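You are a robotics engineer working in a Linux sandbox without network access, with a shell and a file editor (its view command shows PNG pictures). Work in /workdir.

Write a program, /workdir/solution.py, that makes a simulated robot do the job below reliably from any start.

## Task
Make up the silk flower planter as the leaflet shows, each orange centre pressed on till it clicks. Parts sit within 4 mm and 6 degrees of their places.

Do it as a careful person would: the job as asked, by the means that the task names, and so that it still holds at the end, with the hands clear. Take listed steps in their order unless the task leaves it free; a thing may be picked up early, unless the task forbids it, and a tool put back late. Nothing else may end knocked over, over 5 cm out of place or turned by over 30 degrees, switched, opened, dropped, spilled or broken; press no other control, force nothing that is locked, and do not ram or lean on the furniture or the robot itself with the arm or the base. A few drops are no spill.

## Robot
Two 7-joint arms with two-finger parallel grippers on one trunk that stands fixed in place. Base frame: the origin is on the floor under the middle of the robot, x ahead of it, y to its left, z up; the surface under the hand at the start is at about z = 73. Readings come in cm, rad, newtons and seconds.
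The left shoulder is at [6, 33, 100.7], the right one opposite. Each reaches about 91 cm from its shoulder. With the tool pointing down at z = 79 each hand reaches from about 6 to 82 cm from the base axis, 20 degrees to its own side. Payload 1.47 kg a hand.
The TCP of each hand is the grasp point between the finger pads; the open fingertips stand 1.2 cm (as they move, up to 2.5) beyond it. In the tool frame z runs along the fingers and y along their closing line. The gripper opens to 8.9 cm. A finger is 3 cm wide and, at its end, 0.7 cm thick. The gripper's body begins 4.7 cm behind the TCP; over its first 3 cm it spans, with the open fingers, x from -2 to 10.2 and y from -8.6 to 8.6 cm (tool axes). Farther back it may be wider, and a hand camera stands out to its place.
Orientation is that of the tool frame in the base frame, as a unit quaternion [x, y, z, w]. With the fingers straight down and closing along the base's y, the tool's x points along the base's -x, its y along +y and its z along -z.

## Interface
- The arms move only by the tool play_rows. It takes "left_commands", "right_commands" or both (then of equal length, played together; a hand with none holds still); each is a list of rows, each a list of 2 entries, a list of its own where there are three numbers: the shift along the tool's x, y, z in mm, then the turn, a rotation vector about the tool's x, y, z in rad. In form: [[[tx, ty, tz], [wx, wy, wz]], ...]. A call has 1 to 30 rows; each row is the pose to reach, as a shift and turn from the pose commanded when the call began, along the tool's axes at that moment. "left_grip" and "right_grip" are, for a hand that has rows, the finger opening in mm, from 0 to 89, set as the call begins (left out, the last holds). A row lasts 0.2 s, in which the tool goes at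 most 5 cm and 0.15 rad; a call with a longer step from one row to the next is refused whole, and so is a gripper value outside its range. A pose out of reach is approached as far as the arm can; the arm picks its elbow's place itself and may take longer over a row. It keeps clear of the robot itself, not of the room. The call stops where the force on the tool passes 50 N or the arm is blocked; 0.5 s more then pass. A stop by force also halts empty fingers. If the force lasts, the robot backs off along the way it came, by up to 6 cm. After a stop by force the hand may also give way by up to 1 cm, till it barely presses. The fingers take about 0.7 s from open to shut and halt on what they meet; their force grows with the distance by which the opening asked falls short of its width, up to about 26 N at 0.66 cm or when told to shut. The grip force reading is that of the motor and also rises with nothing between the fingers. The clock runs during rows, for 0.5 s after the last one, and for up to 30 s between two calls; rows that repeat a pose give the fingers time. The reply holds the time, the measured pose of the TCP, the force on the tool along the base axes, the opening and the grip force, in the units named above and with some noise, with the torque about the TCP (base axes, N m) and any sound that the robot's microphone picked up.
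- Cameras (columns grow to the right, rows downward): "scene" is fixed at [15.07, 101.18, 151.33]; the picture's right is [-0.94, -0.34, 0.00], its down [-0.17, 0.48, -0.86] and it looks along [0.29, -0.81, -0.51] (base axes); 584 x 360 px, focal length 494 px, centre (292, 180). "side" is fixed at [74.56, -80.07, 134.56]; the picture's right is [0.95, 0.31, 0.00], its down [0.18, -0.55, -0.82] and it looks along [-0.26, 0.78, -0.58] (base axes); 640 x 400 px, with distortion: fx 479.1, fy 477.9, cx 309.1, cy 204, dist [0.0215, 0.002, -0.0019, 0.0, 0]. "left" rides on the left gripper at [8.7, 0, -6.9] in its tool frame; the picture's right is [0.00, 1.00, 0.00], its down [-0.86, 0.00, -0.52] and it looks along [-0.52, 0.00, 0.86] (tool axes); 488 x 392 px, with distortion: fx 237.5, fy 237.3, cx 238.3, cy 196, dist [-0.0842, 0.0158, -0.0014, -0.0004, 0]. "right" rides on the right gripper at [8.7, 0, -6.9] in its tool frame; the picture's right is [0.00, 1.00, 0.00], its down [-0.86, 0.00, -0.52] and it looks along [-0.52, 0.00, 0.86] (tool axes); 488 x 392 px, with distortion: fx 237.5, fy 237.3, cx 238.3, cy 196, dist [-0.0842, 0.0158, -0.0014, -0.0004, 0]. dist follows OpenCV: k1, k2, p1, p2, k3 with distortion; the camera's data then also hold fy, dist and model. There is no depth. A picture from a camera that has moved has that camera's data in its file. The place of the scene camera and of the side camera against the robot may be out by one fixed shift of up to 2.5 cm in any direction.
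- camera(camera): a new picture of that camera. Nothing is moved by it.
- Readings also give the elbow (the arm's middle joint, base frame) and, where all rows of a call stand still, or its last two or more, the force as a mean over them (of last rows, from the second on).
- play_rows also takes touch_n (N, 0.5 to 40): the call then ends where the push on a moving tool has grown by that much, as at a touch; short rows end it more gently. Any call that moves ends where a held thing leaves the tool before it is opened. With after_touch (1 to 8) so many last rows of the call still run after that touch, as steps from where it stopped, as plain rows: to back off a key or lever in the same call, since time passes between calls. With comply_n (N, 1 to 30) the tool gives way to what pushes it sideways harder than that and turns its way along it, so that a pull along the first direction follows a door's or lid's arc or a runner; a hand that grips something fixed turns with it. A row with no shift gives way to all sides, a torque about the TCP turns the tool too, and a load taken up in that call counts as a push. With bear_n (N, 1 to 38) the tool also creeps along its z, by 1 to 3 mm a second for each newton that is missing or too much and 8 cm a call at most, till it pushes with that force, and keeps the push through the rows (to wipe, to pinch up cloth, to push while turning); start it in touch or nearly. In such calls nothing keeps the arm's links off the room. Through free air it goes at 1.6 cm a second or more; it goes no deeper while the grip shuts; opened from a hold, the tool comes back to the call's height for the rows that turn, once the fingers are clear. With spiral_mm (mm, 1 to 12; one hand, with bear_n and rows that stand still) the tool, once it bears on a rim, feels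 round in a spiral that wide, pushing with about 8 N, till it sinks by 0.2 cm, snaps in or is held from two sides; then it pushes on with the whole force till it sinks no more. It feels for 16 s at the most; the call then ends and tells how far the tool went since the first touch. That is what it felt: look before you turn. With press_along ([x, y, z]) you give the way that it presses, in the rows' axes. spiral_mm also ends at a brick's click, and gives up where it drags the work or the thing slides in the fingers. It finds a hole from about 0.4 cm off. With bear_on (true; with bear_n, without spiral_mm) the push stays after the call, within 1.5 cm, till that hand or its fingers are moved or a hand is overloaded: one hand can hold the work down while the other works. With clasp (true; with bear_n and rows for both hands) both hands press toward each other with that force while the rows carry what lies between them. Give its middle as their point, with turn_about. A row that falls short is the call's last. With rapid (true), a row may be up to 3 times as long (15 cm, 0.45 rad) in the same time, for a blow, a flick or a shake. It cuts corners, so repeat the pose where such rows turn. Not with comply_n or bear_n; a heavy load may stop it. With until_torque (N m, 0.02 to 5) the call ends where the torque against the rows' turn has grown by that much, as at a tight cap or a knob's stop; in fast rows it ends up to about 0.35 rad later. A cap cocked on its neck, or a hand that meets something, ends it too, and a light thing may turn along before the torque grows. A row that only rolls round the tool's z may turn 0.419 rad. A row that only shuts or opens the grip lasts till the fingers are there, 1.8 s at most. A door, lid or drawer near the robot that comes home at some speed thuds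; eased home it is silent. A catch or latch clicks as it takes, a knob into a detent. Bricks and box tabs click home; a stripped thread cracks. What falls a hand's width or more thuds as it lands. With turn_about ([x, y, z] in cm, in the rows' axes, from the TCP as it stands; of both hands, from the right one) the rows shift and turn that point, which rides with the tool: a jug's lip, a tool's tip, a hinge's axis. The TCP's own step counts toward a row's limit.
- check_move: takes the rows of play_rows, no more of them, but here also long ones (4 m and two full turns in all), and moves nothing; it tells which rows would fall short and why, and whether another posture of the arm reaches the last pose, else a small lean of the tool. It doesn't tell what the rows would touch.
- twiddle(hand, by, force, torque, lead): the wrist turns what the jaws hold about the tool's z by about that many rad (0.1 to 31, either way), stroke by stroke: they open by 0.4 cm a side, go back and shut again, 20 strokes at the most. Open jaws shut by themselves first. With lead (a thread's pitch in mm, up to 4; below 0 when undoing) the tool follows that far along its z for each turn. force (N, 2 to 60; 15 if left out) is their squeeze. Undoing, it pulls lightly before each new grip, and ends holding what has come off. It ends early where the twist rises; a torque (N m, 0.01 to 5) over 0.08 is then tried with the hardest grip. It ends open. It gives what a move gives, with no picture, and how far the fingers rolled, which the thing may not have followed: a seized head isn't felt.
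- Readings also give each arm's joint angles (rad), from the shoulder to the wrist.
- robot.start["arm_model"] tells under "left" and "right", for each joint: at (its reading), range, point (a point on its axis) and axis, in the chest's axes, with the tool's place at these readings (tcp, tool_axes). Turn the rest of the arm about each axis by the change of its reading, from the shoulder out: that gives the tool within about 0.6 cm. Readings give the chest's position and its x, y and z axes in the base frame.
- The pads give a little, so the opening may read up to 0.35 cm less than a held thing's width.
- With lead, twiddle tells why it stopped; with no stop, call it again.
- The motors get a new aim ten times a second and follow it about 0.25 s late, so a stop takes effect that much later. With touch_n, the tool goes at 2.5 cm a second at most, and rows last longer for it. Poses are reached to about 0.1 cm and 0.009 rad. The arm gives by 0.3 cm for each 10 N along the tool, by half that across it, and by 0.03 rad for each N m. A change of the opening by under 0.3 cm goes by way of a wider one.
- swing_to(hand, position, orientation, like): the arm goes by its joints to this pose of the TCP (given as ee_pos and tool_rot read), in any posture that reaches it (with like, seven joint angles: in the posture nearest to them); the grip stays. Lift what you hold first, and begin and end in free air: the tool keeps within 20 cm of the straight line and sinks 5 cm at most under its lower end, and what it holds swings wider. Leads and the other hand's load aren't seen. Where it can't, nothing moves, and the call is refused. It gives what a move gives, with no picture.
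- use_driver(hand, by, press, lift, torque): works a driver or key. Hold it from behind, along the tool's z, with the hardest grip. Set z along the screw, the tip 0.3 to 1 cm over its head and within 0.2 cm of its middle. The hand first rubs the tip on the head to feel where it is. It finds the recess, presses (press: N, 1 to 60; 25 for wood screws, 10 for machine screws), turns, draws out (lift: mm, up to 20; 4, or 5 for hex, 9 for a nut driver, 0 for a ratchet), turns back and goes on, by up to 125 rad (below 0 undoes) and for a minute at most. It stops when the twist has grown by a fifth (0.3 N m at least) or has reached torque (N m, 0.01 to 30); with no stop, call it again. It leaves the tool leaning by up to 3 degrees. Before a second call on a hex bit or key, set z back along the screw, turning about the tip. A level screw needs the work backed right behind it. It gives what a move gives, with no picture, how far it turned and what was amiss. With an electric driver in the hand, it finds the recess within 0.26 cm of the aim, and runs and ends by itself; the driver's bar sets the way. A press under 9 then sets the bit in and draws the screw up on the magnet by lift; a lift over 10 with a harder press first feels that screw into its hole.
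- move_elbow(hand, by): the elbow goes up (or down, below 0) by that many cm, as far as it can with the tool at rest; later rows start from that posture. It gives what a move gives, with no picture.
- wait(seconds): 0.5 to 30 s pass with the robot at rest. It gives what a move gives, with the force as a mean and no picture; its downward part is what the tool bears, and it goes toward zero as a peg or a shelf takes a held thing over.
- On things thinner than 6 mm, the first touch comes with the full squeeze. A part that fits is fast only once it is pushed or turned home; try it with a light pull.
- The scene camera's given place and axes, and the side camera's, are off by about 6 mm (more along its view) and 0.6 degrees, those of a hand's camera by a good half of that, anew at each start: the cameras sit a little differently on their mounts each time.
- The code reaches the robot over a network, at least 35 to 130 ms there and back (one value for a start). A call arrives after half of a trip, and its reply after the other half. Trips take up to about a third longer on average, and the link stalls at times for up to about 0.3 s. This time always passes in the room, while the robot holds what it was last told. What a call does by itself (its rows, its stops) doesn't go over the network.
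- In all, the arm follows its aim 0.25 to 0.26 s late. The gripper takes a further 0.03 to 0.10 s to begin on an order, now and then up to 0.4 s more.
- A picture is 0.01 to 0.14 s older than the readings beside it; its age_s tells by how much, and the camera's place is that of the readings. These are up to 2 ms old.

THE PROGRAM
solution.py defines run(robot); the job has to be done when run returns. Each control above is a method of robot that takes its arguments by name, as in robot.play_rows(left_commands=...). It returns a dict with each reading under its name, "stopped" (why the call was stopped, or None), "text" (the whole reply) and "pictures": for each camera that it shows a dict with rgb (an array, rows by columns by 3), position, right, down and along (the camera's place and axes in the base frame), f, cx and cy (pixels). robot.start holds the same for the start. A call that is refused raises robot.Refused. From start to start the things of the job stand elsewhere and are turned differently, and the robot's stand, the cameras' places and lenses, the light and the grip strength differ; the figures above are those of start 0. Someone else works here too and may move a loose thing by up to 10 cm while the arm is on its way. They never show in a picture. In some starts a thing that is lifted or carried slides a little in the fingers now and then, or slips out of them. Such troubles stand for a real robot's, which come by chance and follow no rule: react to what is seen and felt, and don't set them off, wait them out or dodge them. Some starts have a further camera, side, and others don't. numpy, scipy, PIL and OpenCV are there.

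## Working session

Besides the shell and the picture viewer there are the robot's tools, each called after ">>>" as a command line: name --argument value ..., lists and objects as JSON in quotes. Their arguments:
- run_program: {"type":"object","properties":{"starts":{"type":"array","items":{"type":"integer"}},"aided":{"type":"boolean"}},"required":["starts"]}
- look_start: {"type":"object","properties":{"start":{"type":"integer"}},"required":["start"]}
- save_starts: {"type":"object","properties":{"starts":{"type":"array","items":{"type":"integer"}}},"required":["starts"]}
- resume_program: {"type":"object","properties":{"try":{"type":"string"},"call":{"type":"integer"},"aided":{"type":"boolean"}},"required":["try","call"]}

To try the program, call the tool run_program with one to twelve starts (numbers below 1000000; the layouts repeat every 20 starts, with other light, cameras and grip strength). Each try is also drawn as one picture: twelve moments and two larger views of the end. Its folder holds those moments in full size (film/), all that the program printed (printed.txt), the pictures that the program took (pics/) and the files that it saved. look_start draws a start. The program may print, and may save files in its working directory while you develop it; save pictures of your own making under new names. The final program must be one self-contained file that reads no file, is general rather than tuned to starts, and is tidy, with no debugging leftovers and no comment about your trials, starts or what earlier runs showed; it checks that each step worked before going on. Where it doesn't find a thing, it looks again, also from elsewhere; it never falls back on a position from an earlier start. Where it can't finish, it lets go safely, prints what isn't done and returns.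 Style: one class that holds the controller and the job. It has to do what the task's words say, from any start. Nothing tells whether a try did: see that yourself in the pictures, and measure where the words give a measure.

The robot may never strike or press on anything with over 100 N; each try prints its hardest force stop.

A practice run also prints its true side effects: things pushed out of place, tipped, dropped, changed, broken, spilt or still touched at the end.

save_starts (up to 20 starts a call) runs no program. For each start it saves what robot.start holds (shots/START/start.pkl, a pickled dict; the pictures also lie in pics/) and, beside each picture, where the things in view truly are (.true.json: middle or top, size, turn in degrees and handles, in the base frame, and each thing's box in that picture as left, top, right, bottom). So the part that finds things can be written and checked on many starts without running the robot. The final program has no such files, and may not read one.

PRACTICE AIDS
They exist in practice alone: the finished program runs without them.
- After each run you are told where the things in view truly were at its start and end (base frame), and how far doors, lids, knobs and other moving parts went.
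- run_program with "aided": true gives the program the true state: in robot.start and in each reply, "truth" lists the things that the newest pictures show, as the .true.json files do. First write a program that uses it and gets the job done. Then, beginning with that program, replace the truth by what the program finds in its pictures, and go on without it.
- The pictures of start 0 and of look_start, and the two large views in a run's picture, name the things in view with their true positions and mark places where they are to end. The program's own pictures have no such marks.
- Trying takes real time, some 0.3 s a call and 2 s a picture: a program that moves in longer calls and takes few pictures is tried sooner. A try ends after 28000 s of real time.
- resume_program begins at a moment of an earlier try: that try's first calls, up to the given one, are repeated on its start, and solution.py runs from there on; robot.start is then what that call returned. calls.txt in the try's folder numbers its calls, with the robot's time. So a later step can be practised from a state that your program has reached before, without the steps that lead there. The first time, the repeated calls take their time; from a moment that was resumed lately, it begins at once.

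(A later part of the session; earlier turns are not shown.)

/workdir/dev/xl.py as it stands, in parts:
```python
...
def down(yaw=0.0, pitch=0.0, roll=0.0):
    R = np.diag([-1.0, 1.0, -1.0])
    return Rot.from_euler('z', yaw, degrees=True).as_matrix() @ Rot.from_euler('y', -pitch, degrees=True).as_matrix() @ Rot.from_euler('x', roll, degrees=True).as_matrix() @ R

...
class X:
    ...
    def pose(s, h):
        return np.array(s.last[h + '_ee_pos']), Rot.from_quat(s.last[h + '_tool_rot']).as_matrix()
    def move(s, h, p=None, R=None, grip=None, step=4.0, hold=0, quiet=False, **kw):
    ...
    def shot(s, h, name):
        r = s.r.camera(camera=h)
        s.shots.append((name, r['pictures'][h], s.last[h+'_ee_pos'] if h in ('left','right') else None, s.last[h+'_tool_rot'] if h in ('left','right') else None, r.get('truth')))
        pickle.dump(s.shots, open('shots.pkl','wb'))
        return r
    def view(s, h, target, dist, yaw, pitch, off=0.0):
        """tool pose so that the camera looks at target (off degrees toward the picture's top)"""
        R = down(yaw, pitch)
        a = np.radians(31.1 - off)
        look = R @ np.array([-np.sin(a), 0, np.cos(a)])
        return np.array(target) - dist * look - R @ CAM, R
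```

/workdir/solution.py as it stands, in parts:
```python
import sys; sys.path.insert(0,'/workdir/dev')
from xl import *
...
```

```bash
cd /workdir; cat > dev/vis.py <<'EOF'
import numpy as np, cv2, pickle, json
from scipy.spatial.transform import Rotation as Rot
from scipy.optimize import least_squares
from scipy import ndimage as ndi
class View:
    def __init__(s, p, corr=None):
        s.rgb=p['rgb']; s.raw=p
        s.K=np.array([[p['f'],0,p['cx']],[0,p.get('fy',p['f']),p['cy']],[0,0,1.]])
        s.dist=np.array(p.get('dist',np.zeros(5)),float)
        R=np.array([p['right'],p['down'],p['along']],float).T
        u,_,vt=np.linalg.svd(R); s.R0=u@vt; s.o0=np.array(p['position'],float)
        s.set(corr if corr is not None else np.zeros(6))
    def set(s,c):
        s.o=s.o0+s.R0@c[:3]; s.R=s.R0@Rot.from_rotvec(c[3:6]).as_matrix()
    def project(s,P):
        q=(np.asarray(P,float)-s.o)@s.R
        x,y=q[...,0]/q[...,2],q[...,1]/q[...,2]
        k1,k2,p1,p2,k3=s.dist
        r2=x*x+y*y; g=1+r2*(k1+r2*(k2+r2*k3))
        xd=x*g+2*p1*x*y+p2*(r2+2*x*x); yd=y*g+p1*(r2+2*y*y)+2*p2*x*y
        return np.stack([s.K[0,0]*xd+s.K[0,2],s.K[1,1]*yd+s.K[1,2]],-1)
    def ray(s,uv):
        uv=np.asarray(uv,float)
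        n=cv2.undistortPointsIter(uv.reshape(-1,1,2),s.K,s.dist,None,None,(3,30,1e-9)).reshape(-1,2)
        d=np.c_[n,np.ones(len(n))]@s.R.T
        d/=np.linalg.norm(d,axis=1)[:,None]
        return d.reshape(uv.shape[:-1]+(3,))
    def onz(s,uv,z):
        d=s.ray(uv); return s.o+d*((z-s.o[2])/d[...,2])[...,None]
    def sample(s,P,interp=cv2.INTER_CUBIC):
        uv=s.project(P).astype(np.float32)
        return cv2.remap(s.rgb.astype(np.float32),uv[...,0],uv[...,1],interp,borderMode=cv2.BORDER_CONSTANT)
    def patch(s,c,half,res,ex=(0,-1,0),ey=(-1,0,0)):
        t=np.arange(-half,half+1e-6,res)
        P=np.array(c,float)+t[None,:,None]*np.array(ex)+t[:,None,None]*np.array(ey)
        return s.sample(P)
def save(fn,im,gamma=1):
    im=np.clip(im,0,255)
    cv2.imwrite(fn,(255*(im/255.)**gamma).astype(np.uint8)[...,::-1] if im.ndim==3 else im.astype(np.uint8))
def tile(ims,n):
    ims=list(ims)
    while len(ims)%n: ims.append(np.zeros_like(ims[0]))
    return np.vstack([np.hstack(ims[i:i+n]) for i in range(0,len(ims),n)])
def sym_centre(v,c,r0,r1,search=0.5):
    """centre of radial symmetry on the plane z=c[2]"""
    a=np.linspace(0,2*np.pi,48,endpoint=False); r=np.arange(r0,r1,0.04)
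    ring=np.stack([r[:,None]*np.cos(a),r[:,None]*np.sin(a),0*r[:,None]*a],-1)
    def cost(d):
        im=np.log(v.sample(c+[d[0],d[1],0]+ring)+8)
        return (im-im.mean(1,keepdims=True)).ravel()
    g=np.arange(-search,search+.01,0.1)
    def sc(d):
        im=np.log(v.sample(c+[d[0],d[1],0]+ring,cv2.INTER_LINEAR)+8)
        return im.var(1).mean()/im.reshape(-1,3).var(0).mean()
    best=min(((sc((x,y)),x,y) for x in g for y in g))
    d=np.array(best[1:])
    for it in range(6):
        f=cost(d); J=np.stack([(cost(d+e)-cost(d-e))/0.04 for e in ([0.02,0],[0,0.02])],1)
        d=d-np.linalg.lstsq(J,f,rcond=None)[0]
    return c+[d[0],d[1],0],sc(d)
EOF
cat > tmp/cal.py <<'EOF'
import sys; sys.path.insert(0,'/workdir/dev')
from vis import *
for run,pc in (('004_start0',[64.3,-11,77.8]),('004_start15',[49.3,-6,77.8])):
  S=pickle.load(open(f'runs/{run}/shots.pkl','rb'))
  pc=np.array(pc)
  holes=pc+np.array([[0.8,9,0],[0.8,0,0],[0.8,-9,0],[-2.8,-4.5,0]])
  allim=[]
  for h,sl in (('right',S[:10]),('left',S[15:25])):
    V=[View(s[1]) for s in sl]
    obs=[];ims=[]
    for i,v in enumerate(V):
        for j,c in enumerate(holes):
            uv=v.project(c)
            if not(10<uv[0]<478 and 10<uv[1]<330): ims.append(np.zeros((76,76,3)));continue
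            q,sc=sym_centre(v,c,0.62,1.15,0.8)
            ims.append(v.patch(q,1.5,0.04))
            if sc<0.12 and ims[-1].mean()>30: obs.append((i,j,v.project(q)))
    allim+=ims
    def res(x):
        for v in V: v.set(x[:6])
        return np.concatenate([V[i].project(x[6:].reshape(-1,3)[j])-uv for i,j,uv in obs])
    r=least_squares(res,np.r_[np.zeros(6),holes.ravel()],loss='soft_l1',f_scale=0.3)
    cov=np.linalg.inv(r.jac.T@r.jac)*np.mean(r.fun**2)
    print(run,h,len(obs),'rms',np.sqrt(np.mean(r.fun**2)).round(3),'corr',r.x[:3].round(3),np.degrees(r.x[3:6]).round(3),'sd',np.sqrt(np.diag(cov))[:9].round(4))
    print((r.x[6:].reshape(-1,3)-pc).round(3))
  save(f'tmp/a_{run}.png',tile(allim,20))
EOF
python3 tmp/cal.py
```

```text
004_start0 right 33 rms 0.104 corr [ 0.106 -0.182 -0.151] [ 0.405 -0.185 -0.086] sd [0.0151 0.0159 0.0164 0.0006 0.0006 0.0006 0.0068 0.0061 0.0173]
[[ 0.801  8.856 -0.109]
 [ 0.799  0.066 -0.123]
 [ 0.793 -8.721 -0.14 ]
 [-2.568 -4.332 -0.15 ]]
004_start0 left 37 rms 0.15 corr [ 0.298  0.044 -0.462] [-0.804 -0.032 -0.006] sd [0.0352 0.0429 0.0397 0.0012 0.0013 0.003  0.0256 0.0231 0.0511]
[[ 0.685  8.807 -0.115]
 [ 0.699 -0.018 -0.102]
 [ 0.699 -8.808 -0.069]
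 [-2.67  -4.425 -0.104]]
004_start15 right 35 rms 0.116 corr [ 0.103 -0.072  0.28 ] [-0.124  0.169 -0.419] sd [0.0147 0.0153 0.0159 0.0006 0.0006 0.0006 0.0074 0.0065 0.0144]
[[ 0.711  8.772 -0.135]
 [ 0.712 -0.028 -0.13 ]
 [ 0.714 -8.824 -0.123]
 [-2.67  -4.429 -0.128]]
004_start15 left 35 rms 0.112 corr [-0.312  0.034  0.32 ] [-0.229 -0.147  0.127] sd [0.0145 0.0143 0.015  0.0006 0.0006 0.0006 0.0079 0.0078 0.0146]
[[ 0.854  8.716 -0.093]
 [ 0.852 -0.096 -0.088]
 [ 0.848 -8.895 -0.078]
 [-2.545 -4.499 -0.078]]
```

View /workdir/tmp/a_004_start0.png

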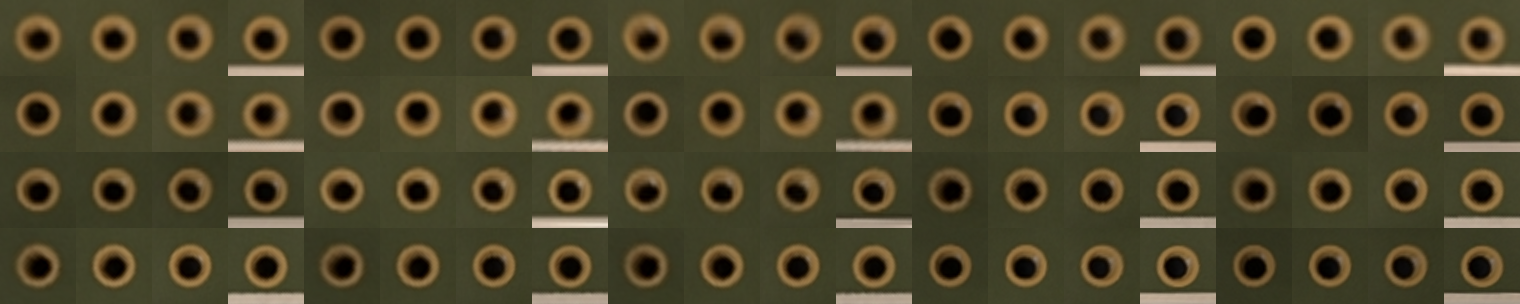

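```bash
cd /workdir; cat > tmp/geo.py <<'EOF'
import sys; sys.path.insert(0,'/workdir/dev')
from vis import *
S=pickle.load(open('runs/003_start0/shots.pkl','rb'))
cr=np.r_[0.106,-0.182,-0.151,np.radians([0.405,-0.185,-0.086])]
cl=np.r_[0.298,0.044,-0.462,np.radians([-0.804,-0.032,-0.006])]
V={s[0]:View(s[1],cr if i<15 else cl) for i,s in enumerate(S)}
def tri(vs,ps):
    A=np.zeros((3,3));b=np.zeros(3)
    for v,p in zip(vs,ps):
        d=p-v.o;d/=np.linalg.norm(d);M=np.eye(3)-np.outer(d,d);A+=M;b+=M@v.o
    return np.linalg.solve(A,b)
ims=[]
def grid(im,half,res,step=0.5):
    im=im.copy()
    for t in np.arange(-np.floor(half/step)*step,half,step):
        i=int(round((t+half)/res))
        k=0.5 if abs(t-round(t))<.01 else 0.25
        im[i]=im[i]*(1-k)+255*k; im[:,i]=im[:,i]*(1-k)+255*k
    return im
C={}
for name,c,r0,r1 in [('large',[45.6,-25.3,73.9],0.4,0.9),('small',[43.1,-12.6,73.9],0.4,0.9),('calyx',[39.4,-5.3,73.9],0.4,0.9),('leaf',[38.5,2.3,74.4],0.2,0.8)]:
    c=np.array(c)
    vs=[V[name+k] for k in ('-15','10')]
    for it in range(2):
        ps=[sym_centre(v,c,0.1,0.7,0.3)[0] for v in vs]
        c=tri(vs,ps)
    print(name,c.round(3));C[name]=c
    ims.append(grid(vs[0].patch(c,3,0.015),3,0.015))
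    v=V[name+'45']
    ims.append(grid(v.patch([c[0],c[1],75],3,0.015,(0,-1,0),(0,0,-1)),3,0.015))
save('tmp/a.png',tile(ims,4),0.7)
ims=[]
ims.append(grid(V['stem55'].patch([65.1,10.8,80],7,0.015,(0,-1,0),(0,0,-1)),7,0.015)[:,300:640])
p=V['bow50'].onz([0,0],73)
ims.append(grid(V['bow50'].patch([56.75,-3.1,80],7,0.015,(0,-1,0),(0,0,-1)),7,0.015)[:,150:780])
ims.append(grid(V['centre45'].patch([45.9,-31.7,80],7,0.015,(0,-1,0),(0,0,-1)),7,0.015)[:,350:580])
ims.append(grid(V['bow10'].patch([56.75,-3.1,79.5],7,0.015),7,0.015)[:,150:780])
save('tmp/b.png',np.hstack(ims),0.7)
EOF
python3 tmp/geo.py
```

```text
large [ 45.597 -25.196  73.691]
small [ 43.127 -12.568  73.727]
calyx [39.405 -5.197 73.905]
leaf [38.317  2.323 74.277]
```

View /workdir/tmp/a.png

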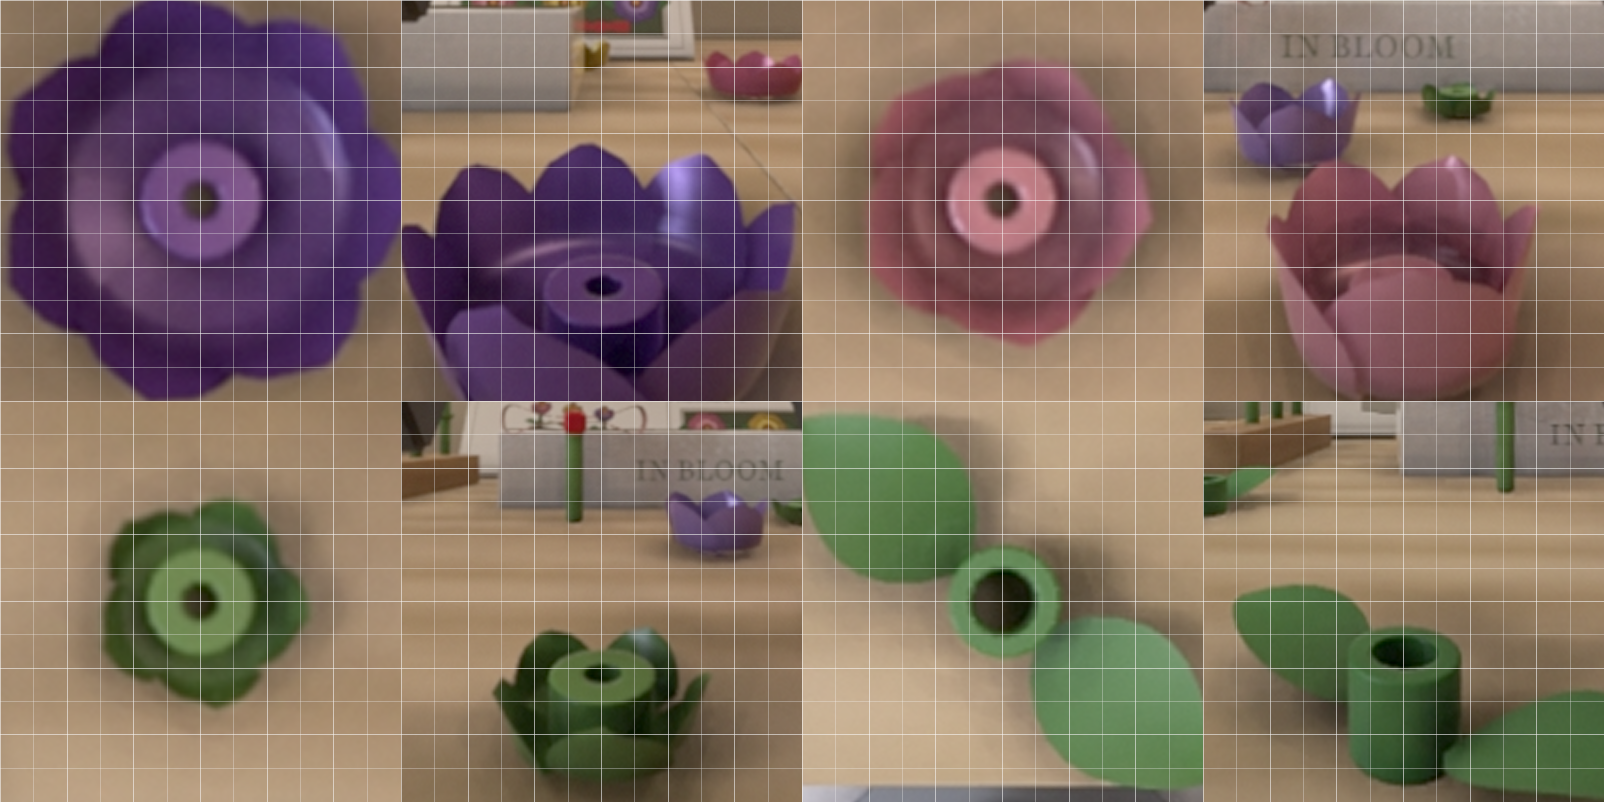

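View /workdir/tmp/b.png

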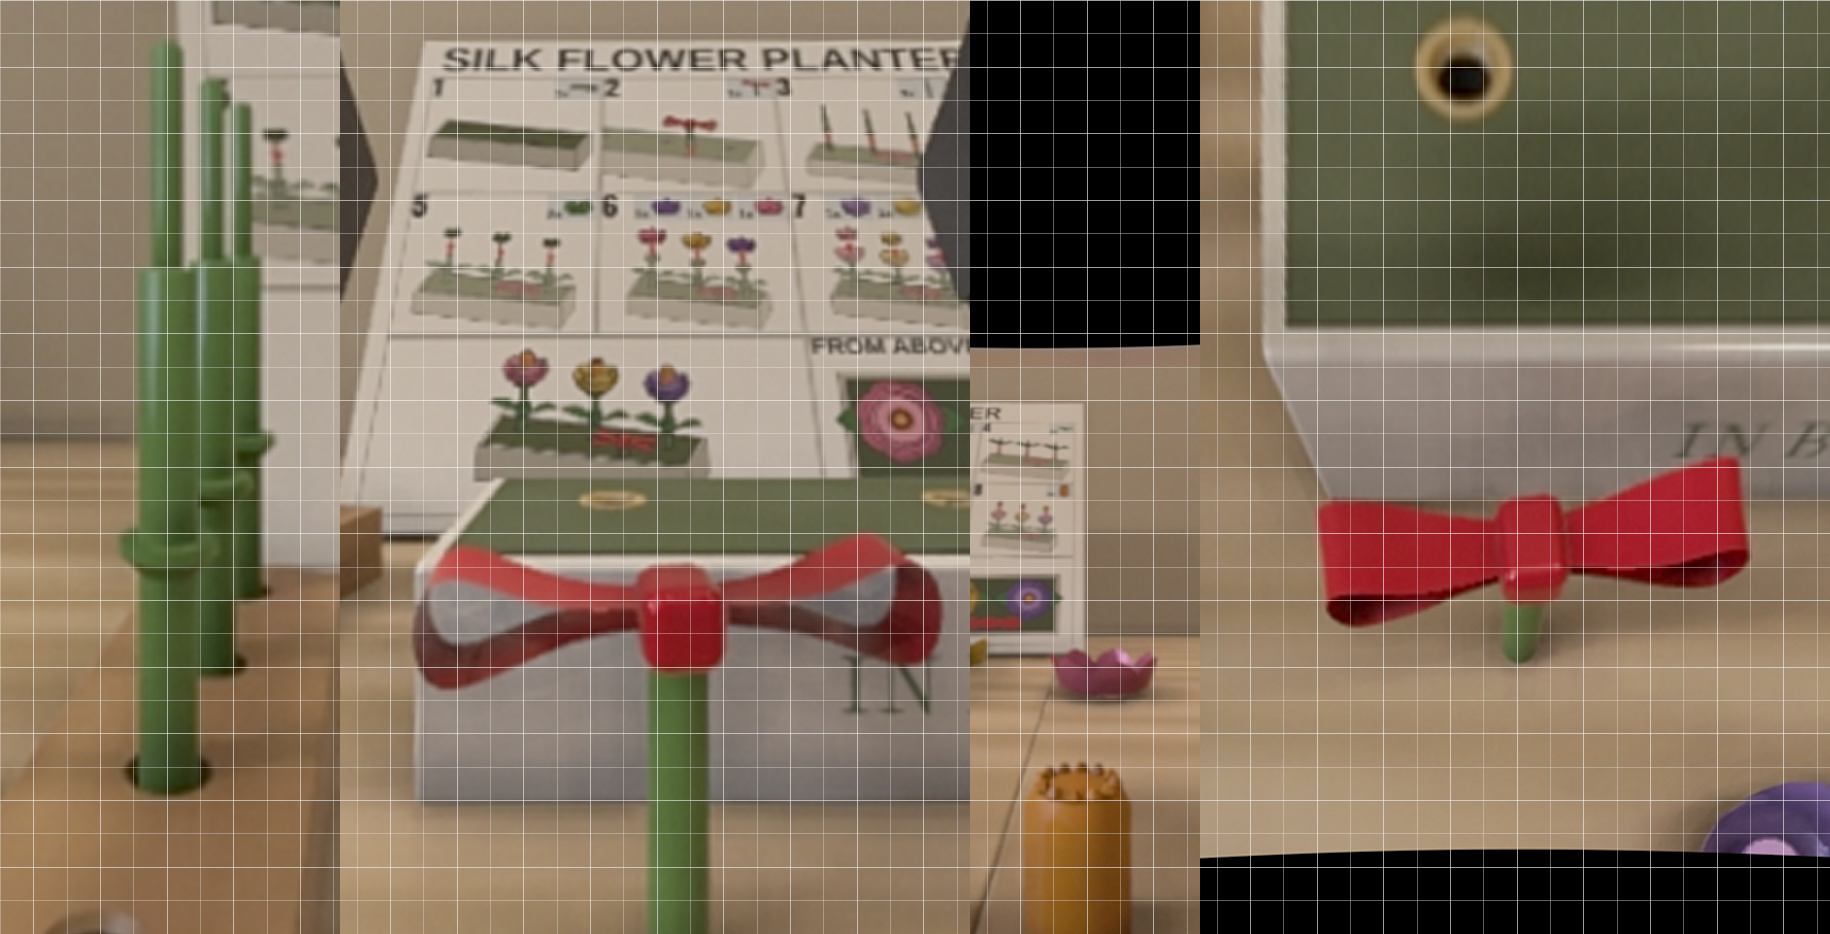

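```bash
cd /workdir; cat > solution.py <<'EOF'
import sys; sys.path.insert(0,'/workdir/dev')
from xl import *
def run(robot):
    x = X(robot)
    x.move('left', [45, 22, 98], down(0,0))
    x.move('right', [45, -15, 92], down(0,0))
    p,R=x.view('left',[43,-15,101],36,-45,50,8)
    x.move('left',p,R,hold=2)
    for yaw in (-45,-135):
        x.move('right',None,down(yaw,0),hold=2)
        for g in (89,50,16):
            x.move('right',grip=g)
            x.shot('left','g%d_%d'%(yaw,g))
            x.shots[-1]=x.shots[-1]+(x.pose('right'),)
    x.shot('side','side')
    x.move('left', [45, 22, 98], down(0,0))
    x.move('right',[55,-36,80],down(0,0),grip=89)
    for g in (89,58,33,16):
        x.move('right',[55,-36,76.3],down(0,0),grip=g)
        x.move('right',[55,-36,73.5],step=0.1,touch_n=3)
        print(x.last['text'][:500] if g==89 else '', {k:v for k,v in x.last.items() if k not in ('text','truth') and not k.startswith('left')} if g==89 else '')
        print(g,x.last['right_ee_pos'])
        x.move('right',hold=2)
    x.move('right',[55,-36,90],down(0,0),grip=89)
    r=robot.check_move(right_commands=[[[-100,0,0],[0,0,0]],[[-400,0,0],[0,0,0]],[[0,0,0],[0,0,-1.5]],[[0,0,0],[0,0,1.5]]])
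    print(r)
    r=robot.check_move(right_commands=[[[-100,0,0],[0,0,0]],[[0,0,0],[0,0,1.5]]])
    print(r)
EOF
```

```text
(no output)
```

>>> run_program --starts '[0]'

```text
start 0: the program ran to its end; ended at 49 s after 35 calls; force stops 0; side effects: none; picture: runs/005_start0/film.png
truly, at the start (base frame, cm): flower planter middle [64.3, -11.0, 75.4], turned -90.0 degrees; flower stem middle [65.1, 10.8, 80.0], turned -103.0 degrees; leaf pair middle [38.5, 2.3, 73.7], turned 48.0 degrees; flower calyx middle [82.6, 26.7, 73.5], turned -160.0 degrees; large pink petal cup middle [64.3, -32.9, 74.0], turned -119.0 degrees; small pink petal cup middle [43.1, -12.6, 74.0], turned 20.0 degrees; flower stem middle [68.8, 9.9, 80.0], turned -103.0 degrees; leaf pair middle [52.5, 9.8, 73.7], turned 144.0 degrees; flower calyx middle [39.4, -5.3, 73.5], turned -103.0 degrees; large yellow petal cup middle [73.7, -6.9, 74.0], turned -178.0 degrees; small yellow petal cup middle [73.5, -23.2, 74.0], turned -142.0 degrees; flower stem middle [72.5, 9.0, 80.0], turned -103.0 degrees; leaf pair middle [50.8, 20.7, 73.7], turned 64.0 degrees; flower calyx middle [56.1, -15.0, 73.5], turned -87.0 degrees; large purple petal cup middle [45.6, -25.3, 74.0], turned 163.0 degrees; small purple petal cup middle [50.7, -9.4, 74.0], turned 170.0 degrees
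truly, at the end (base frame, cm): flower planter middle [64.3, -11.0, 75.4], turned -90.0 degrees; flower stem middle [65.1, 10.8, 80.0], turned -103.0 degrees; leaf pair middle [38.5, 2.3, 73.7], turned 48.0 degrees; flower calyx middle [82.6, 26.7, 73.5], turned -160.0 degrees; large pink petal cup middle [64.3, -32.9, 74.0], turned -119.0 degrees; small pink petal cup middle [43.1, -12.6, 74.0], turned 20.0 degrees; flower stem middle [68.8, 9.9, 80.0], turned -103.0 degrees; leaf pair middle [52.5, 9.8, 73.7], turned 144.0 degrees; flower calyx middle [39.4, -5.3, 73.5], turned -103.0 degrees; large yellow petal cup middle [73.7, -6.9, 74.0], turned -178.0 degrees; small yellow petal cup middle [73.5, -23.2, 74.0], turned -142.0 degrees; flower stem middle [72.5, 9.0, 80.0], turned -103.0 degrees; leaf pair middle [50.8, 20.7, 73.7], turned 64.0 degrees; flower calyx middle [56.1, -15.0, 73.5], turned -87.0 degrees; large purple petal cup middle [45.6, -25.3, 74.0], turned 163.0 degrees; small purple petal cup middle [50.7, -9.4, 74.0], turned 170.0 degrees
ose now lies on the row's line, as far along as the tool got", 'pictures': {}}
89 [54.98, -35.92, 74.24]
move right [ 54.98 -35.92  74.24] 1 err [0.   0.01 0.  ] [0. 0. 0.] None F [0.6, 0.1, 0.4] w 8.85 0.3 t 32.0 1.43 {}
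move right [ 55.  -36.   76.3] 1 err [ 0.05 -0.01 -0.1 ] [ 0.   -0.11  0.  ] None F [0.4, -0.3, -0.7] w 5.84 0.1 t 33.3 1.23 {}
move right [ 55.  -36.   73.5] 28 err [ 0.05 -0.07  1.66] [ 0.   -0.11  0.  ] stopped in row 15 (right hand): the force on the tool changed by as much as was asked; the commanded pose now lies on the row's line, as far along as the tool got F [-0.5, -0.3, 0.6] w 5.84 0.1 t 37.0 3.12 {}
 
58 [55.05, -36.07, 75.16]
move right [ 55.05 -36.07  75.16] 1 err [0.01 0.01 0.  ] [0. 0. 0.] None F [-0.1, 1.2, 0.0] w 5.84 0.1 t 38.2 1.58 {}
move right [ 55.  -36.   76.3] 1 err [-0.03 -0.03 -0.02] [ 0.   -0.11  0.  ] None F [-0.4, -0.1, 1.1] w 3.3 0.1 t 39.5 1.3 {}
move right [ 55.  -36.   73.5] 28 err [0.05 0.04 1.97] [ 0.   -0.11  0.  ] stopped in row 10 (right hand): the force on the tool changed by as much as was asked; the commanded pose now lies on the row's line, as far along as the tool got F [0.1, -0.5, -0.8] w 3.3 0.1 t 42.1 2.5 {}
 
33 [55.05, -35.96, 75.47]
move right [ 55.05 -35.96  75.47] 1 err [0.   0.   0.01] [0. 0. 0.] None F [0.1, -0.3, 0.3] w 3.3 0.1 t 43.3 1.54 {}
move right [ 55.  -36.   76.3] 1 err [ 0.05  0.05 -0.09] [ 0.   -0.11  0.  ] None F [0.0, -0.1, 0.4] w 1.61 0.1 t 44.1 0.87 {}
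move right [ 55.  -36.   73.5] 28 err [ 0.   -0.08  2.03] [ 0.   -0.11  0.  ] stopped in row 9 (right hand): the force on the tool changed by as much as was asked; the commanded pose now lies on the row's line, as far along as the tool got F [-0.9, -0.1, -0.4] w 1.61 0.0 t 46.6 2.28 {}
 
16 [55.0, -36.08, 75.53]
move right [ 55.   -36.08  75.53] 1 err [0. 0. 0.] [0. 0. 0.] None F [-0.2, 0.0, -0.5] w 1.61 0.1 t 47.8 1.15 {}
move right [ 55. -36.  90.] 4 err [-0.03  0.05  0.1 ] [0.11 0.11 0.11] None F [0.1, -0.3, 0.5] w 8.9 0.0 t 49.2 1.92 {}
{'stopped': None, 'text': 'right hand would fall short: row 2, 3, 4 (row 2: joint 7 at its end (1 is at the shoulder); short by 18.2 cm and 0.0 rad; another posture of the arm reaches the last pose)', 'right hand would fall short': 'row 2, 3, 4 (row 2: joint 7 at its end (1 is at the shoulder); short by 18.2 cm and 0.0 rad; another posture of the arm reaches the last pose)', 'pictures': {}}
{'stopped': None, 'text': 'every row is in reach', 'every row is in reach': '', 'pictures': {}}
```

```bash
cd /workdir; cat runs/005_start0/printed.txt | head -c 5000; cat > tmp/geo2.py <<'EOF'
import sys; sys.path.insert(0,'/workdir/dev')
from vis import *
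S=pickle.load(open('runs/005_start0/shots.pkl','rb'))
cl=np.r_[0.298,0.044,-0.462,np.radians([-0.804,-0.032,-0.006])]
def grid(im,half,res,step=2):
    im=im.copy()
    for t in np.arange(-np.floor(half/step)*step,half,step):
        i=int(round((t+half)/res))
        k=0.6 if abs(t)<.01 else 0.25
        im[i]=im[i]*(1-k)+255*k; im[:,i]=im[:,i]*(1-k)+255*k
    return im
ims=[]
for i,s in enumerate(S[:6]):
    v=View(s[1],cl); p,R=s[5]
    ims.append(grid(v.patch(p-8*R[:,2],14,0.045,R[:,1] if i<3 else R[:,0],R[:,2]),14,0.045))
save('tmp/a.png',tile(ims,3),0.6)
EOF
python3 tmp/geo2.py
```

```text
move left [45. 22. 98.] 3 err [0.03 0.26 0.05] [-0.11  0.    0.  ] None F [-0.9, 0.4, 0.4] w 8.87 0.1 t 1.2 1.33 {}
move right [ 45. -15.  92.] 3 err [ 0.1   0.47 -0.05] [-0.11  0.    0.  ] None F [-0.3, 0.5, -0.2] w 8.9 0.1 t 2.5 1.19 {}
move left [ 26.34   1.66 113.69] 9 err [-0.34 -0.07 -0.28] [ 0.09 -0.12 -0.08] None F [-1.2, -1.3, 0.3] w 8.87 0.0 t 5.3 2.3 {}
move right [ 45. -15.  92.] 6 err [ 0.09 -0.05 -0.01] [-0.26 -0.02  0.08] None F [-0.7, -0.7, 0.8] w 8.9 0.1 t 7.5 2.72 {}
move right [ 45. -15.  92.] 1 err [ 0.09 -0.04  0.  ] [-0.21  0.09  0.08] None F [-0.5, -0.5, 0.2] w 8.9 0.0 t 8.3 0.83 {}
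move right [ 45. -15.  92.] 1 err [ 0.09 -0.05  0.  ] [-0.21  0.09  0.08] None F [0.7, 0.4, 0.1] w 4.99 0.1 t 9.6 1.06 {}
move right [ 45. -15.  92.] 1 err [ 0.09 -0.05  0.  ] [-0.21  0.09  0.08] None F [0.1, 0.7, -0.8] w 1.59 0.0 t 10.9 1.03 {}
move right [ 45. -15.  92.] 12 err [-0.05 -0.01 -0.05] [ 0.04 -0.11  0.03] None F [-1.0, -0.2, -0.6] w 1.59 0.1 t 14.4 3.04 {}
move right [ 45. -15.  92.] 1 err [-0.05 -0.01 -0.05] [ 0.04 -0.11  0.03] None F [-0.6, -0.3, -0.4] w 8.89 0.0 t 15.8 1.15 {}
move right [ 45. -15.  92.] 1 err [-0.05 -0.01 -0.05] [ 0.04 -0.11  0.03] None F [0.5, 0.0, -0.4] w 4.95 0.1 t 17.3 0.94 {}
move right [ 45. -15.  92.] 1 err [-0.05 -0.01 -0.05] [ 0.04 -0.11  0.03] None F [-0.4, 0.3, 0.5] w 1.56 0.0 t 18.6 0.9 {}
move left [45. 22. 98.] 9 err [-0.1   0.    0.02] [0. 0. 0.] None F [0.3, -0.2, 0.5] w 8.87 0.0 t 21.2 2.47 {}
move right [ 55. -36.  80.] 17 err [ 0.    0.04 -0.16] [0.11 0.11 0.11] None F [0.0, -0.3, 0.1] w 8.85 0.0 t 25.2 3.9 {}
move right [ 55.  -36.   76.3] 1 err [ 0.24  0.14 -0.3 ] [0.11 0.11 0.  ] None F [1.5, -0.4, 0.9] w 8.85 0.0 t 26.0 1.52 {}
move right [ 55.  -36.   73.5] 28 err [-0.02  0.08  0.74] [ 0.    0.11 -0.11] stopped in row 21 (right hand): the force on the tool changed by as much as was asked; the commanded pose now lies on the row's line, as far along as the tool got F [-1.1, 0.9, 0.3] w 8.85 0.3 t 30.8 4.56 {}
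time: 30.8
left_ee_pos: [44.83, 21.96, 98.02]
left_tool_rot: [0.001, 1.0, 0.0, 0.0]
left_ft_force: [0.0, -0.3, 0.4]
left_moment: [0.04, 0.04, -0.02]
left_grip_width: 8.87
left_gripper_force: 0.0
left_joint angles: [0.768, -0.255, -0.454, 2.241, -0.12, 1.133, -2.763]
left_elbow: [5.55, 36.35, 130.17]
right_ee_pos: [54.98, -35.92, 74.24]
right_tool_rot: [0.001, 1.0, 0.0, -0.001]
right_ft_force: [-1.1, 0.9, 0.3]
right_moment: [-0.01, -0.03, 0.01]
right_grip_width: 8.85
right_gripper_force: 0.3
righ {'stopped': "stopped in row 21 (right hand): the force on the tool changed by as much as was asked; the commanded pose now lies on the row's line, as far along as the tool got", 'time': 30.8, 'right_ee_pos': [54.98, -35.92, 74.24], 'right_tool_rot': [0.001, 1.0, 0.0, -0.001], 'right_ft_force': [-1.1, 0.9, 0.3], 'right_moment': [-0.01, -0.03, 0.01], 'right_grip_width': 8.85, 'right_gripper_force': 0.3, 'right_joint angles': [2.059, -0.881, -2.061, 2.077, -1.061, 0.895, -2.508], 'right_elbow': [21.37, -52.06, 117.44], "right joints allow a turn about the tool's z of": [6.109, -0.524], 'chest position': [0.0, 0.01, 100.7], 'chest axes': [[1.0, 0.0, 0.0], [0.0, 1.0, 0.0], [0.0, 0.0, 1.0]], 'stopped in row 21 (right hand)': "the force on the tool changed by as much as was asked; the commanded pose now lies on the row's line, as far along as the tool got", 'pictures': {}}
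89 [54.98, -35.92, 74.24]
move right [ 54.98 -35.92  74.24] 1 err [0.   0.01 0.  ] [0. 0. 0.] None F [0.6, 0.1, 0.4] w 8.85 0.3 t 32.0 1.43 {}
move right [ 55.  -36.   76.3] 1 err [ 0.05 -0.01 -0.1 ] [ 0.   -0.11  0.  ] None F [0.4, -0.3, -0.7] w 5.84 0.1 t 33.3 1.23 {}
move right [ 55.  -36.   73.5] 28 err [ 0.05 -0.07  1.66] [ 0.   -0.11  0.  ] stopped in row 15 (right hand): the force on the tool changed by as much as was asked; the commanded pose now lies on the row's line, as far along as the tool got F [-0.5, -0.3, 0.6] w 5.84 0.1 t 37.0 3.12 {}
 
58 [55.05, -36.07, 75.16]
move right [ 55.05 -36.07  75.16] 1 err [0.01 0.01 0.  ] [0. 0. 0.] None F [-0.1, 1.2, 0.0] w 5.84 0.1 t 38.2 1.58 {}
move right [ 55.  -36.   76.3] 1 err [-0.03 -0.03 -0.02] [ 0.   -0.11  0.  ] None F [-0.4, -0.1, 1.1] w 3.3 0.1 t 39.5 1.3 {}
move right [ 55.  -36.   73.5] 28 err [0.05 0.04 1.97] [ 0.   -0.11  0.  ] stopped in row 10 (right hand): the force on the tool changed by as much as was asked; the commanded pose now lies on the row's line, as far along as the tool got F [0.1, -0.5, -0.8] w 3.3 0.1 t 42.1 2.5 {}
 
33 [55.05, -35.96, 75.47]
move right [ 55.05 -35.96  75.47] 1 err [0.   0.   0.01] [0. 0. 0.] None F [0.1, -0.3, 0.3] w 3.3 0.1 t 43.3 1.54 {}
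move right [ 55.  -36.   76.3] 1 err [ 0.05  0.05 -0.09] [ 0.   -0.11  0.  ] None F [0.0, -0.1, 0.4] w 1.61 0.1 t 44.1 0.87 {}
move right [ 55.  -36.   73.5] 28 err [ 0.   -0.08  2.03] [ 0.   -0.11  0.  ] stopped in row 9 (right hand): the force on the tool changed by as much as was asked; the commanded pose now lies on the row's line, as far along as the tool
```

View /workdir/tmp/a.png

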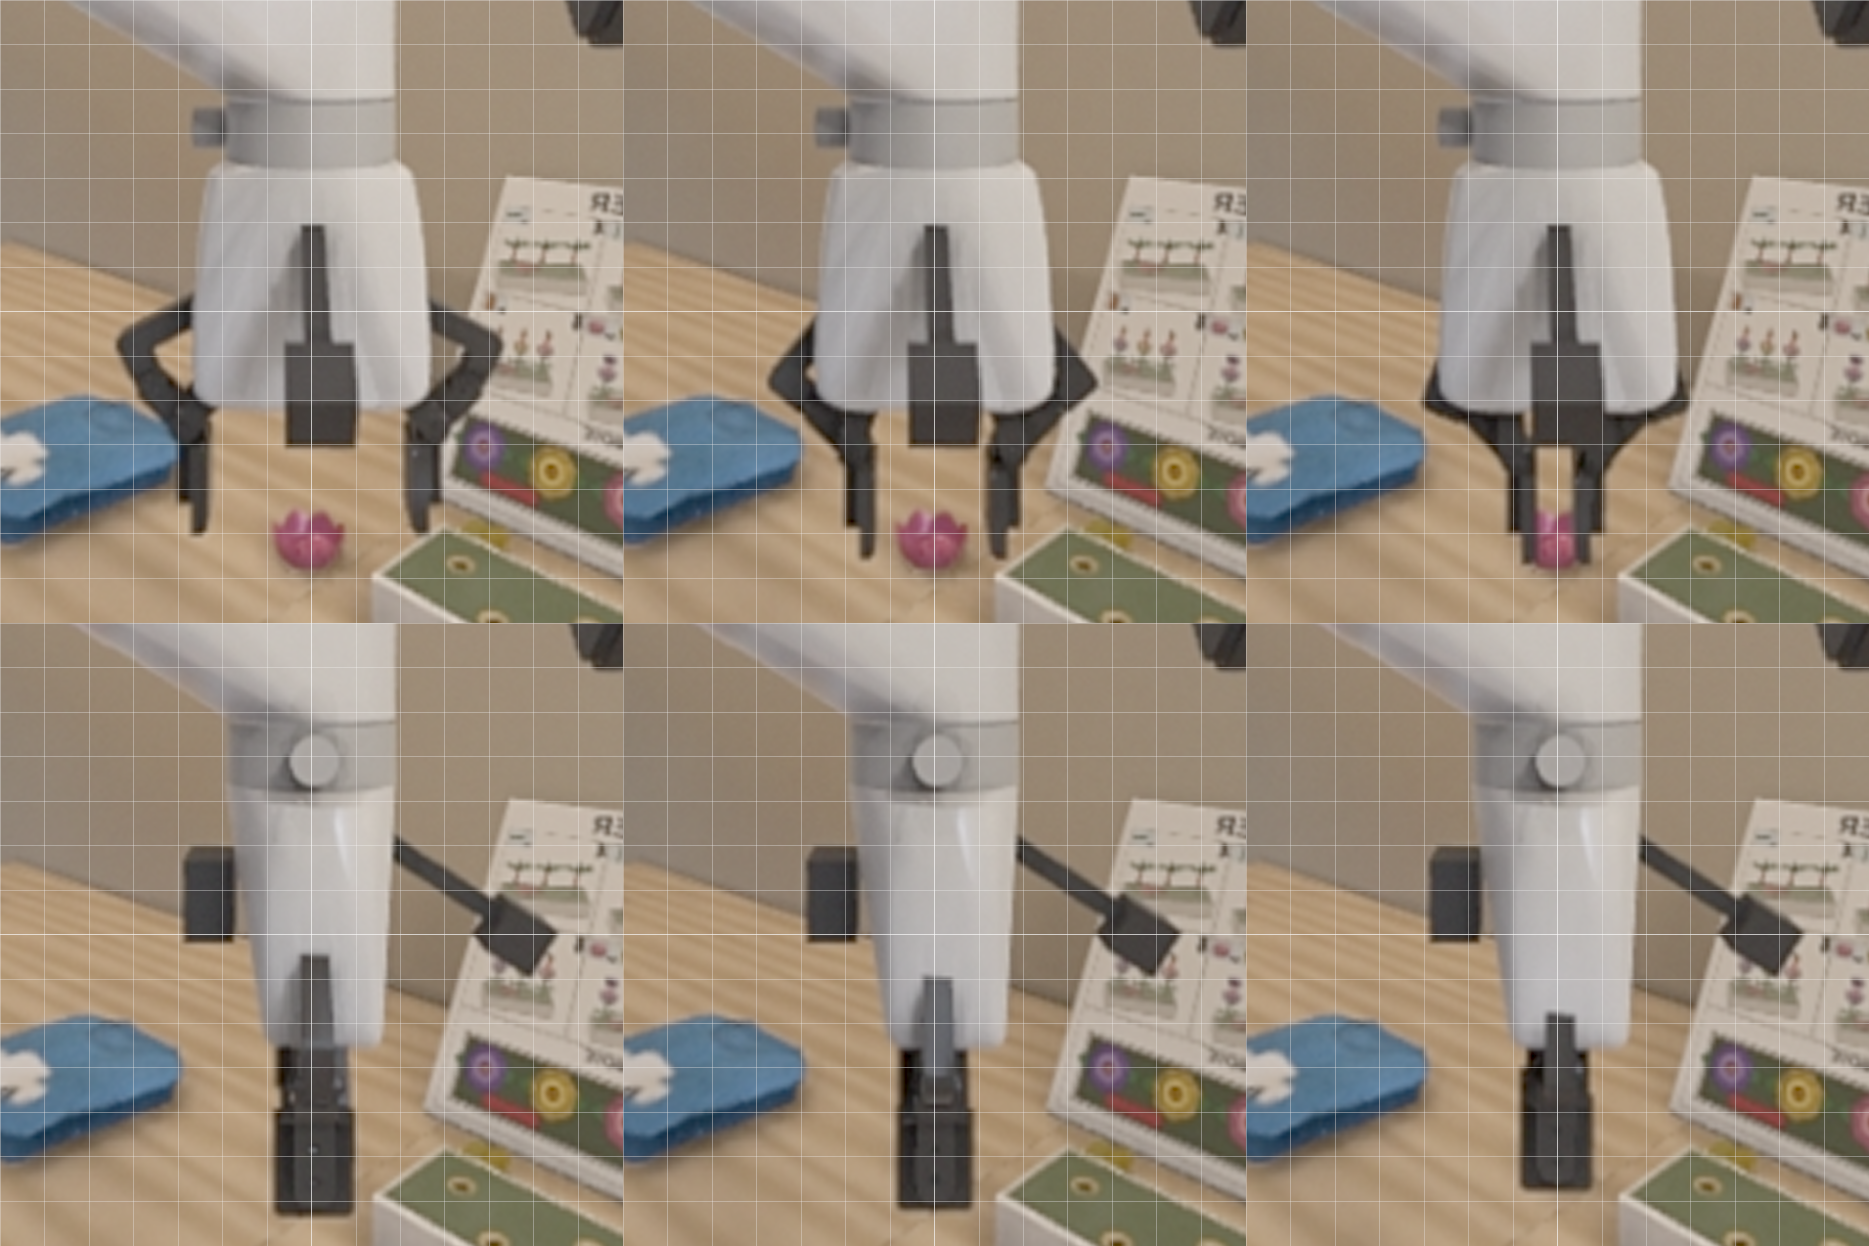

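```bash
cd /workdir; cat > tmp/o.py <<'EOF'
import sys; sys.path.insert(0,'/workdir/dev')
from vis import *
d=pickle.load(open('shots/15/start.pkl','rb'))
cr=np.r_[0.103,-0.072,0.28,np.radians([-0.124,0.169,-0.419])]
cl=np.r_[-0.312,0.034,0.32,np.radians([-0.229,-0.147,0.127])]
L=View(d['pictures']['left'],cl);R=View(d['pictures']['right'],cr)
for v in (L,R):
    hsv=cv2.cvtColor(v.rgb,cv2.COLOR_RGB2HSV).astype(int)
    for name,m,z in (('red',((hsv[...,0]<4)|(hsv[...,0]>175))&(hsv[...,1]>170)&(hsv[...,2]>50),77.9),('orange',(hsv[...,0]>7)&(hsv[...,0]<17)&(hsv[...,1]>190)&(hsv[...,2]>50),74.3)):
        n,lab,st,ce=cv2.connectedComponentsWithStats(m.astype(np.uint8))
        for i in range(1,n):
            if st[i,4]>30:
                P=v.onz(np.argwhere(lab==i)[:,::-1],z)[:,:2]
                w,e=np.linalg.eigh(np.cov(P.T))
                print(name,st[i,4],P.mean(0).round(2),np.degrees(np.arctan2(e[1,1],e[0,1])).round(1))
save('tmp/a.png',cv2.resize(np.hstack([L.rgb[::-1,::-1],R.rgb[::-1,::-1]]),None,fx=1.6,fy=1.6,interpolation=cv2.INTER_CUBIC),0.8)
EOF
python3 tmp/o.py
```

```text
red 69 [31.2  42.59] 132.4
red 524 [32.8  42.05] 85.8
red 381 [53.68 20.81] 155.3
red 98 [ 60.04 -16.44] 92.3
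red 31 [65.59 46.54] 87.2
red 31 [65.53 49.83] 89.6
orange 170 [37.78  1.62] 100.0
orange 81 [57.41  8.58] 157.9
red 148 [52.7  21.48] 149.4
red 86 [56.06 20.09] 53.9
red 37 [ 57.8  -32.21] 52.0
red 105 [ 60.13 -18.5 ] 90.6
orange 166 [ 28.59 -34.38] 82.6
orange 47 [ 33.32 -34.77] 122.7
orange 137 [37.67  1.43] 82.0
orange 399 [49.79 11.81] 177.5
orange 98 [57.06  8.55] 48.7
```

View /workdir/tmp/a.png

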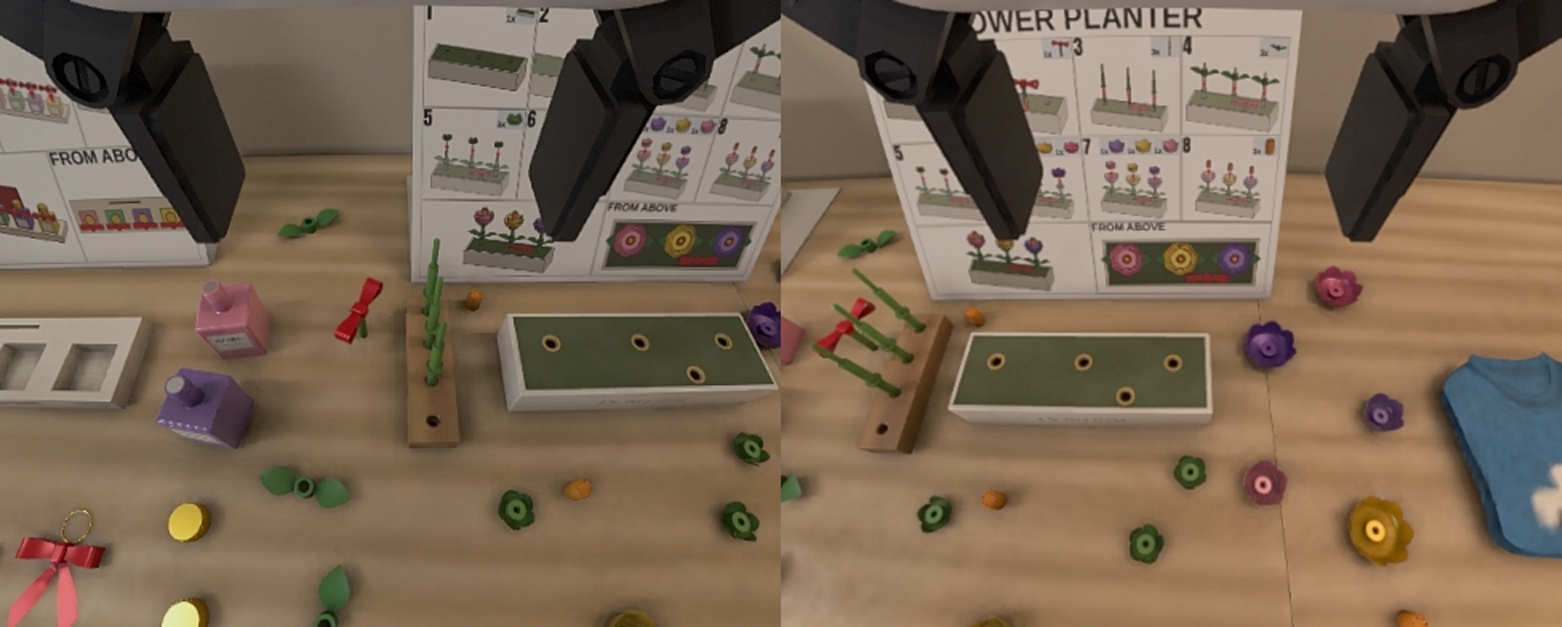

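```bash
cd /workdir; cat >> dev/xl.py <<'EOF'

def tip(w):
    return 1.23 + 5.5*np.cos(np.arcsin((w/2-0.9)/5.5)) - 4.204
LOG=None
def log(*a):
    global LOG
    if LOG is None: LOG=open('log.txt','w')
    print(*a,file=LOG,flush=True)
STD=('stopped','text','time','pictures','truth','chest position','chest axes','taken')
def extra(r):
    return {k:v for k,v in r.items() if k not in STD and not k.startswith('left') and not k.startswith('right') and not k.startswith('stopped in')}
class Y(X):
    def go(s,h,p=None,R=None,tag='',**kw):
        s.move(h,p,R,quiet=True,**kw)
        r=s.last
        if tag or r['stopped']: log(tag,r[h+'_ee_pos'],'F',r[h+'_ft_force'],'M',r[h+'_moment'],'w',r[h+'_grip_width'],r[h+'_gripper_force'],'t',r['time'],(r['stopped'] or '')[:200].replace('the commanded pose now lies on the row\'s line, as far along as the tool got','').replace('the force on the tool changed by as much as was asked','touch'),extra(r))
    def at(s,h,p,R=None,tol=0.04,n=5):
        p=np.array(p,float)
        s.go(h,p,R,hold=1)
        if not hasattr(s,'bias'): s.bias={}
        for i in range(n):
            e=s.pose(h)[0]-p
            if np.linalg.norm(e[:2])<tol: break
            p0,R0=s.cmd[h]
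            s.cmd[h]=(p0+e*(0.6 if i<1 else 0.4),R0)
            s.go(h,p,hold=1)
    def true(s,name,near):
        for cam in ('side',):
            T=[t for t in s.r.camera(camera=cam)['truth'] if name in t['name']]
        if T: 
            t=min(T,key=lambda t:np.linalg.norm(np.array(t['centre'][:2])-near[:2]))
            log('   true',t['name'],t['centre'],t['yaw'],t['tilt'],t['foot_top_z'])
EOF
cat > solution.py <<'EOF'
import sys; sys.path.insert(0,'/workdir/dev')
from xl import *
def run(robot):
    x = Y(robot); h='left'
    x.go('right',[35,-42,103])
    def pick(xy,yaw,ztip,w,opening,tag):
        x.go(h,[*x.cmd[h][0][:2],95])
        x.go(h,[*xy,95],down(yaw),grip=opening*10)
        x.go(h,[*xy,ztip+tip(w)+2],hold=1)
        x.at(h,[*xy,ztip+tip(w)],tol=0.08)
        x.go(h,grip=0,tag=tag+' grip')
        x.go(h,[*xy,ztip+tip(w)+3],step=1,tag=tag+' lift')
        x.shot(h,tag+' held')
        x.go(h,[*xy,95])
    def probe(xy,yaw,z0,z1,offs,tag):
        x.go(h,[*xy,95],down(yaw))
        for o in offs:
            x.at(h,[xy[0]+o[0],xy[1]+o[1],z0])
            log(tag,o,'above',x.pose(h)[0].round(2))
            x.go(h,[xy[0]+o[0],xy[1]+o[1],z1],step=0.1,touch_n=2.5,tag='   down')
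            if o is offs[-1]: break
            p=x.cmd[h][0]
            x.go(h,[p[0],p[1],z0],step=1)
    OFF=[(0,0.3),(0,0.2),(0,0.12),(0.12,0),(0,0)]
    pick([53.7,20.8],155.3,77.2,1.5,3.5,'bow')
    probe([46.755,-10.5],90,77.7+4.2+2.5+0.5,77.7+4.2+2.5-0.9,OFF,'bow')
    p=x.cmd[h][0]
    x.go(h,p-[0,0,3.8],step=0.2,touch_n=3,tag='bow seat')
    x.go(h,grip=35); x.go(h,p+[0,0,3]); x.shot(h,'bow done')
    pick([47.45,13.95],90,81.3,0.9,2.5,'stem')
    S=[50.15,-6.1]
    probe(S,90,77.7+7.8+2.48+0.5,77.7+7.8+2.48-0.9,OFF,'stem')
    p=x.cmd[h][0]
    x.go(h,p-[0,0,4.2],step=0.2,touch_n=3,tag='stem seat')
    x.go(h,grip=30); x.go(h,[*S,93]); x.true('stem',S);x.shot(h,'stem done')
    pick([38.35,25.15],77,73.15,1.65,4,'leaf')
    x.go(h,[*S,94],down(90))
    x.shot(h,'leaf above')
EOF
```

```text
(no output)
```

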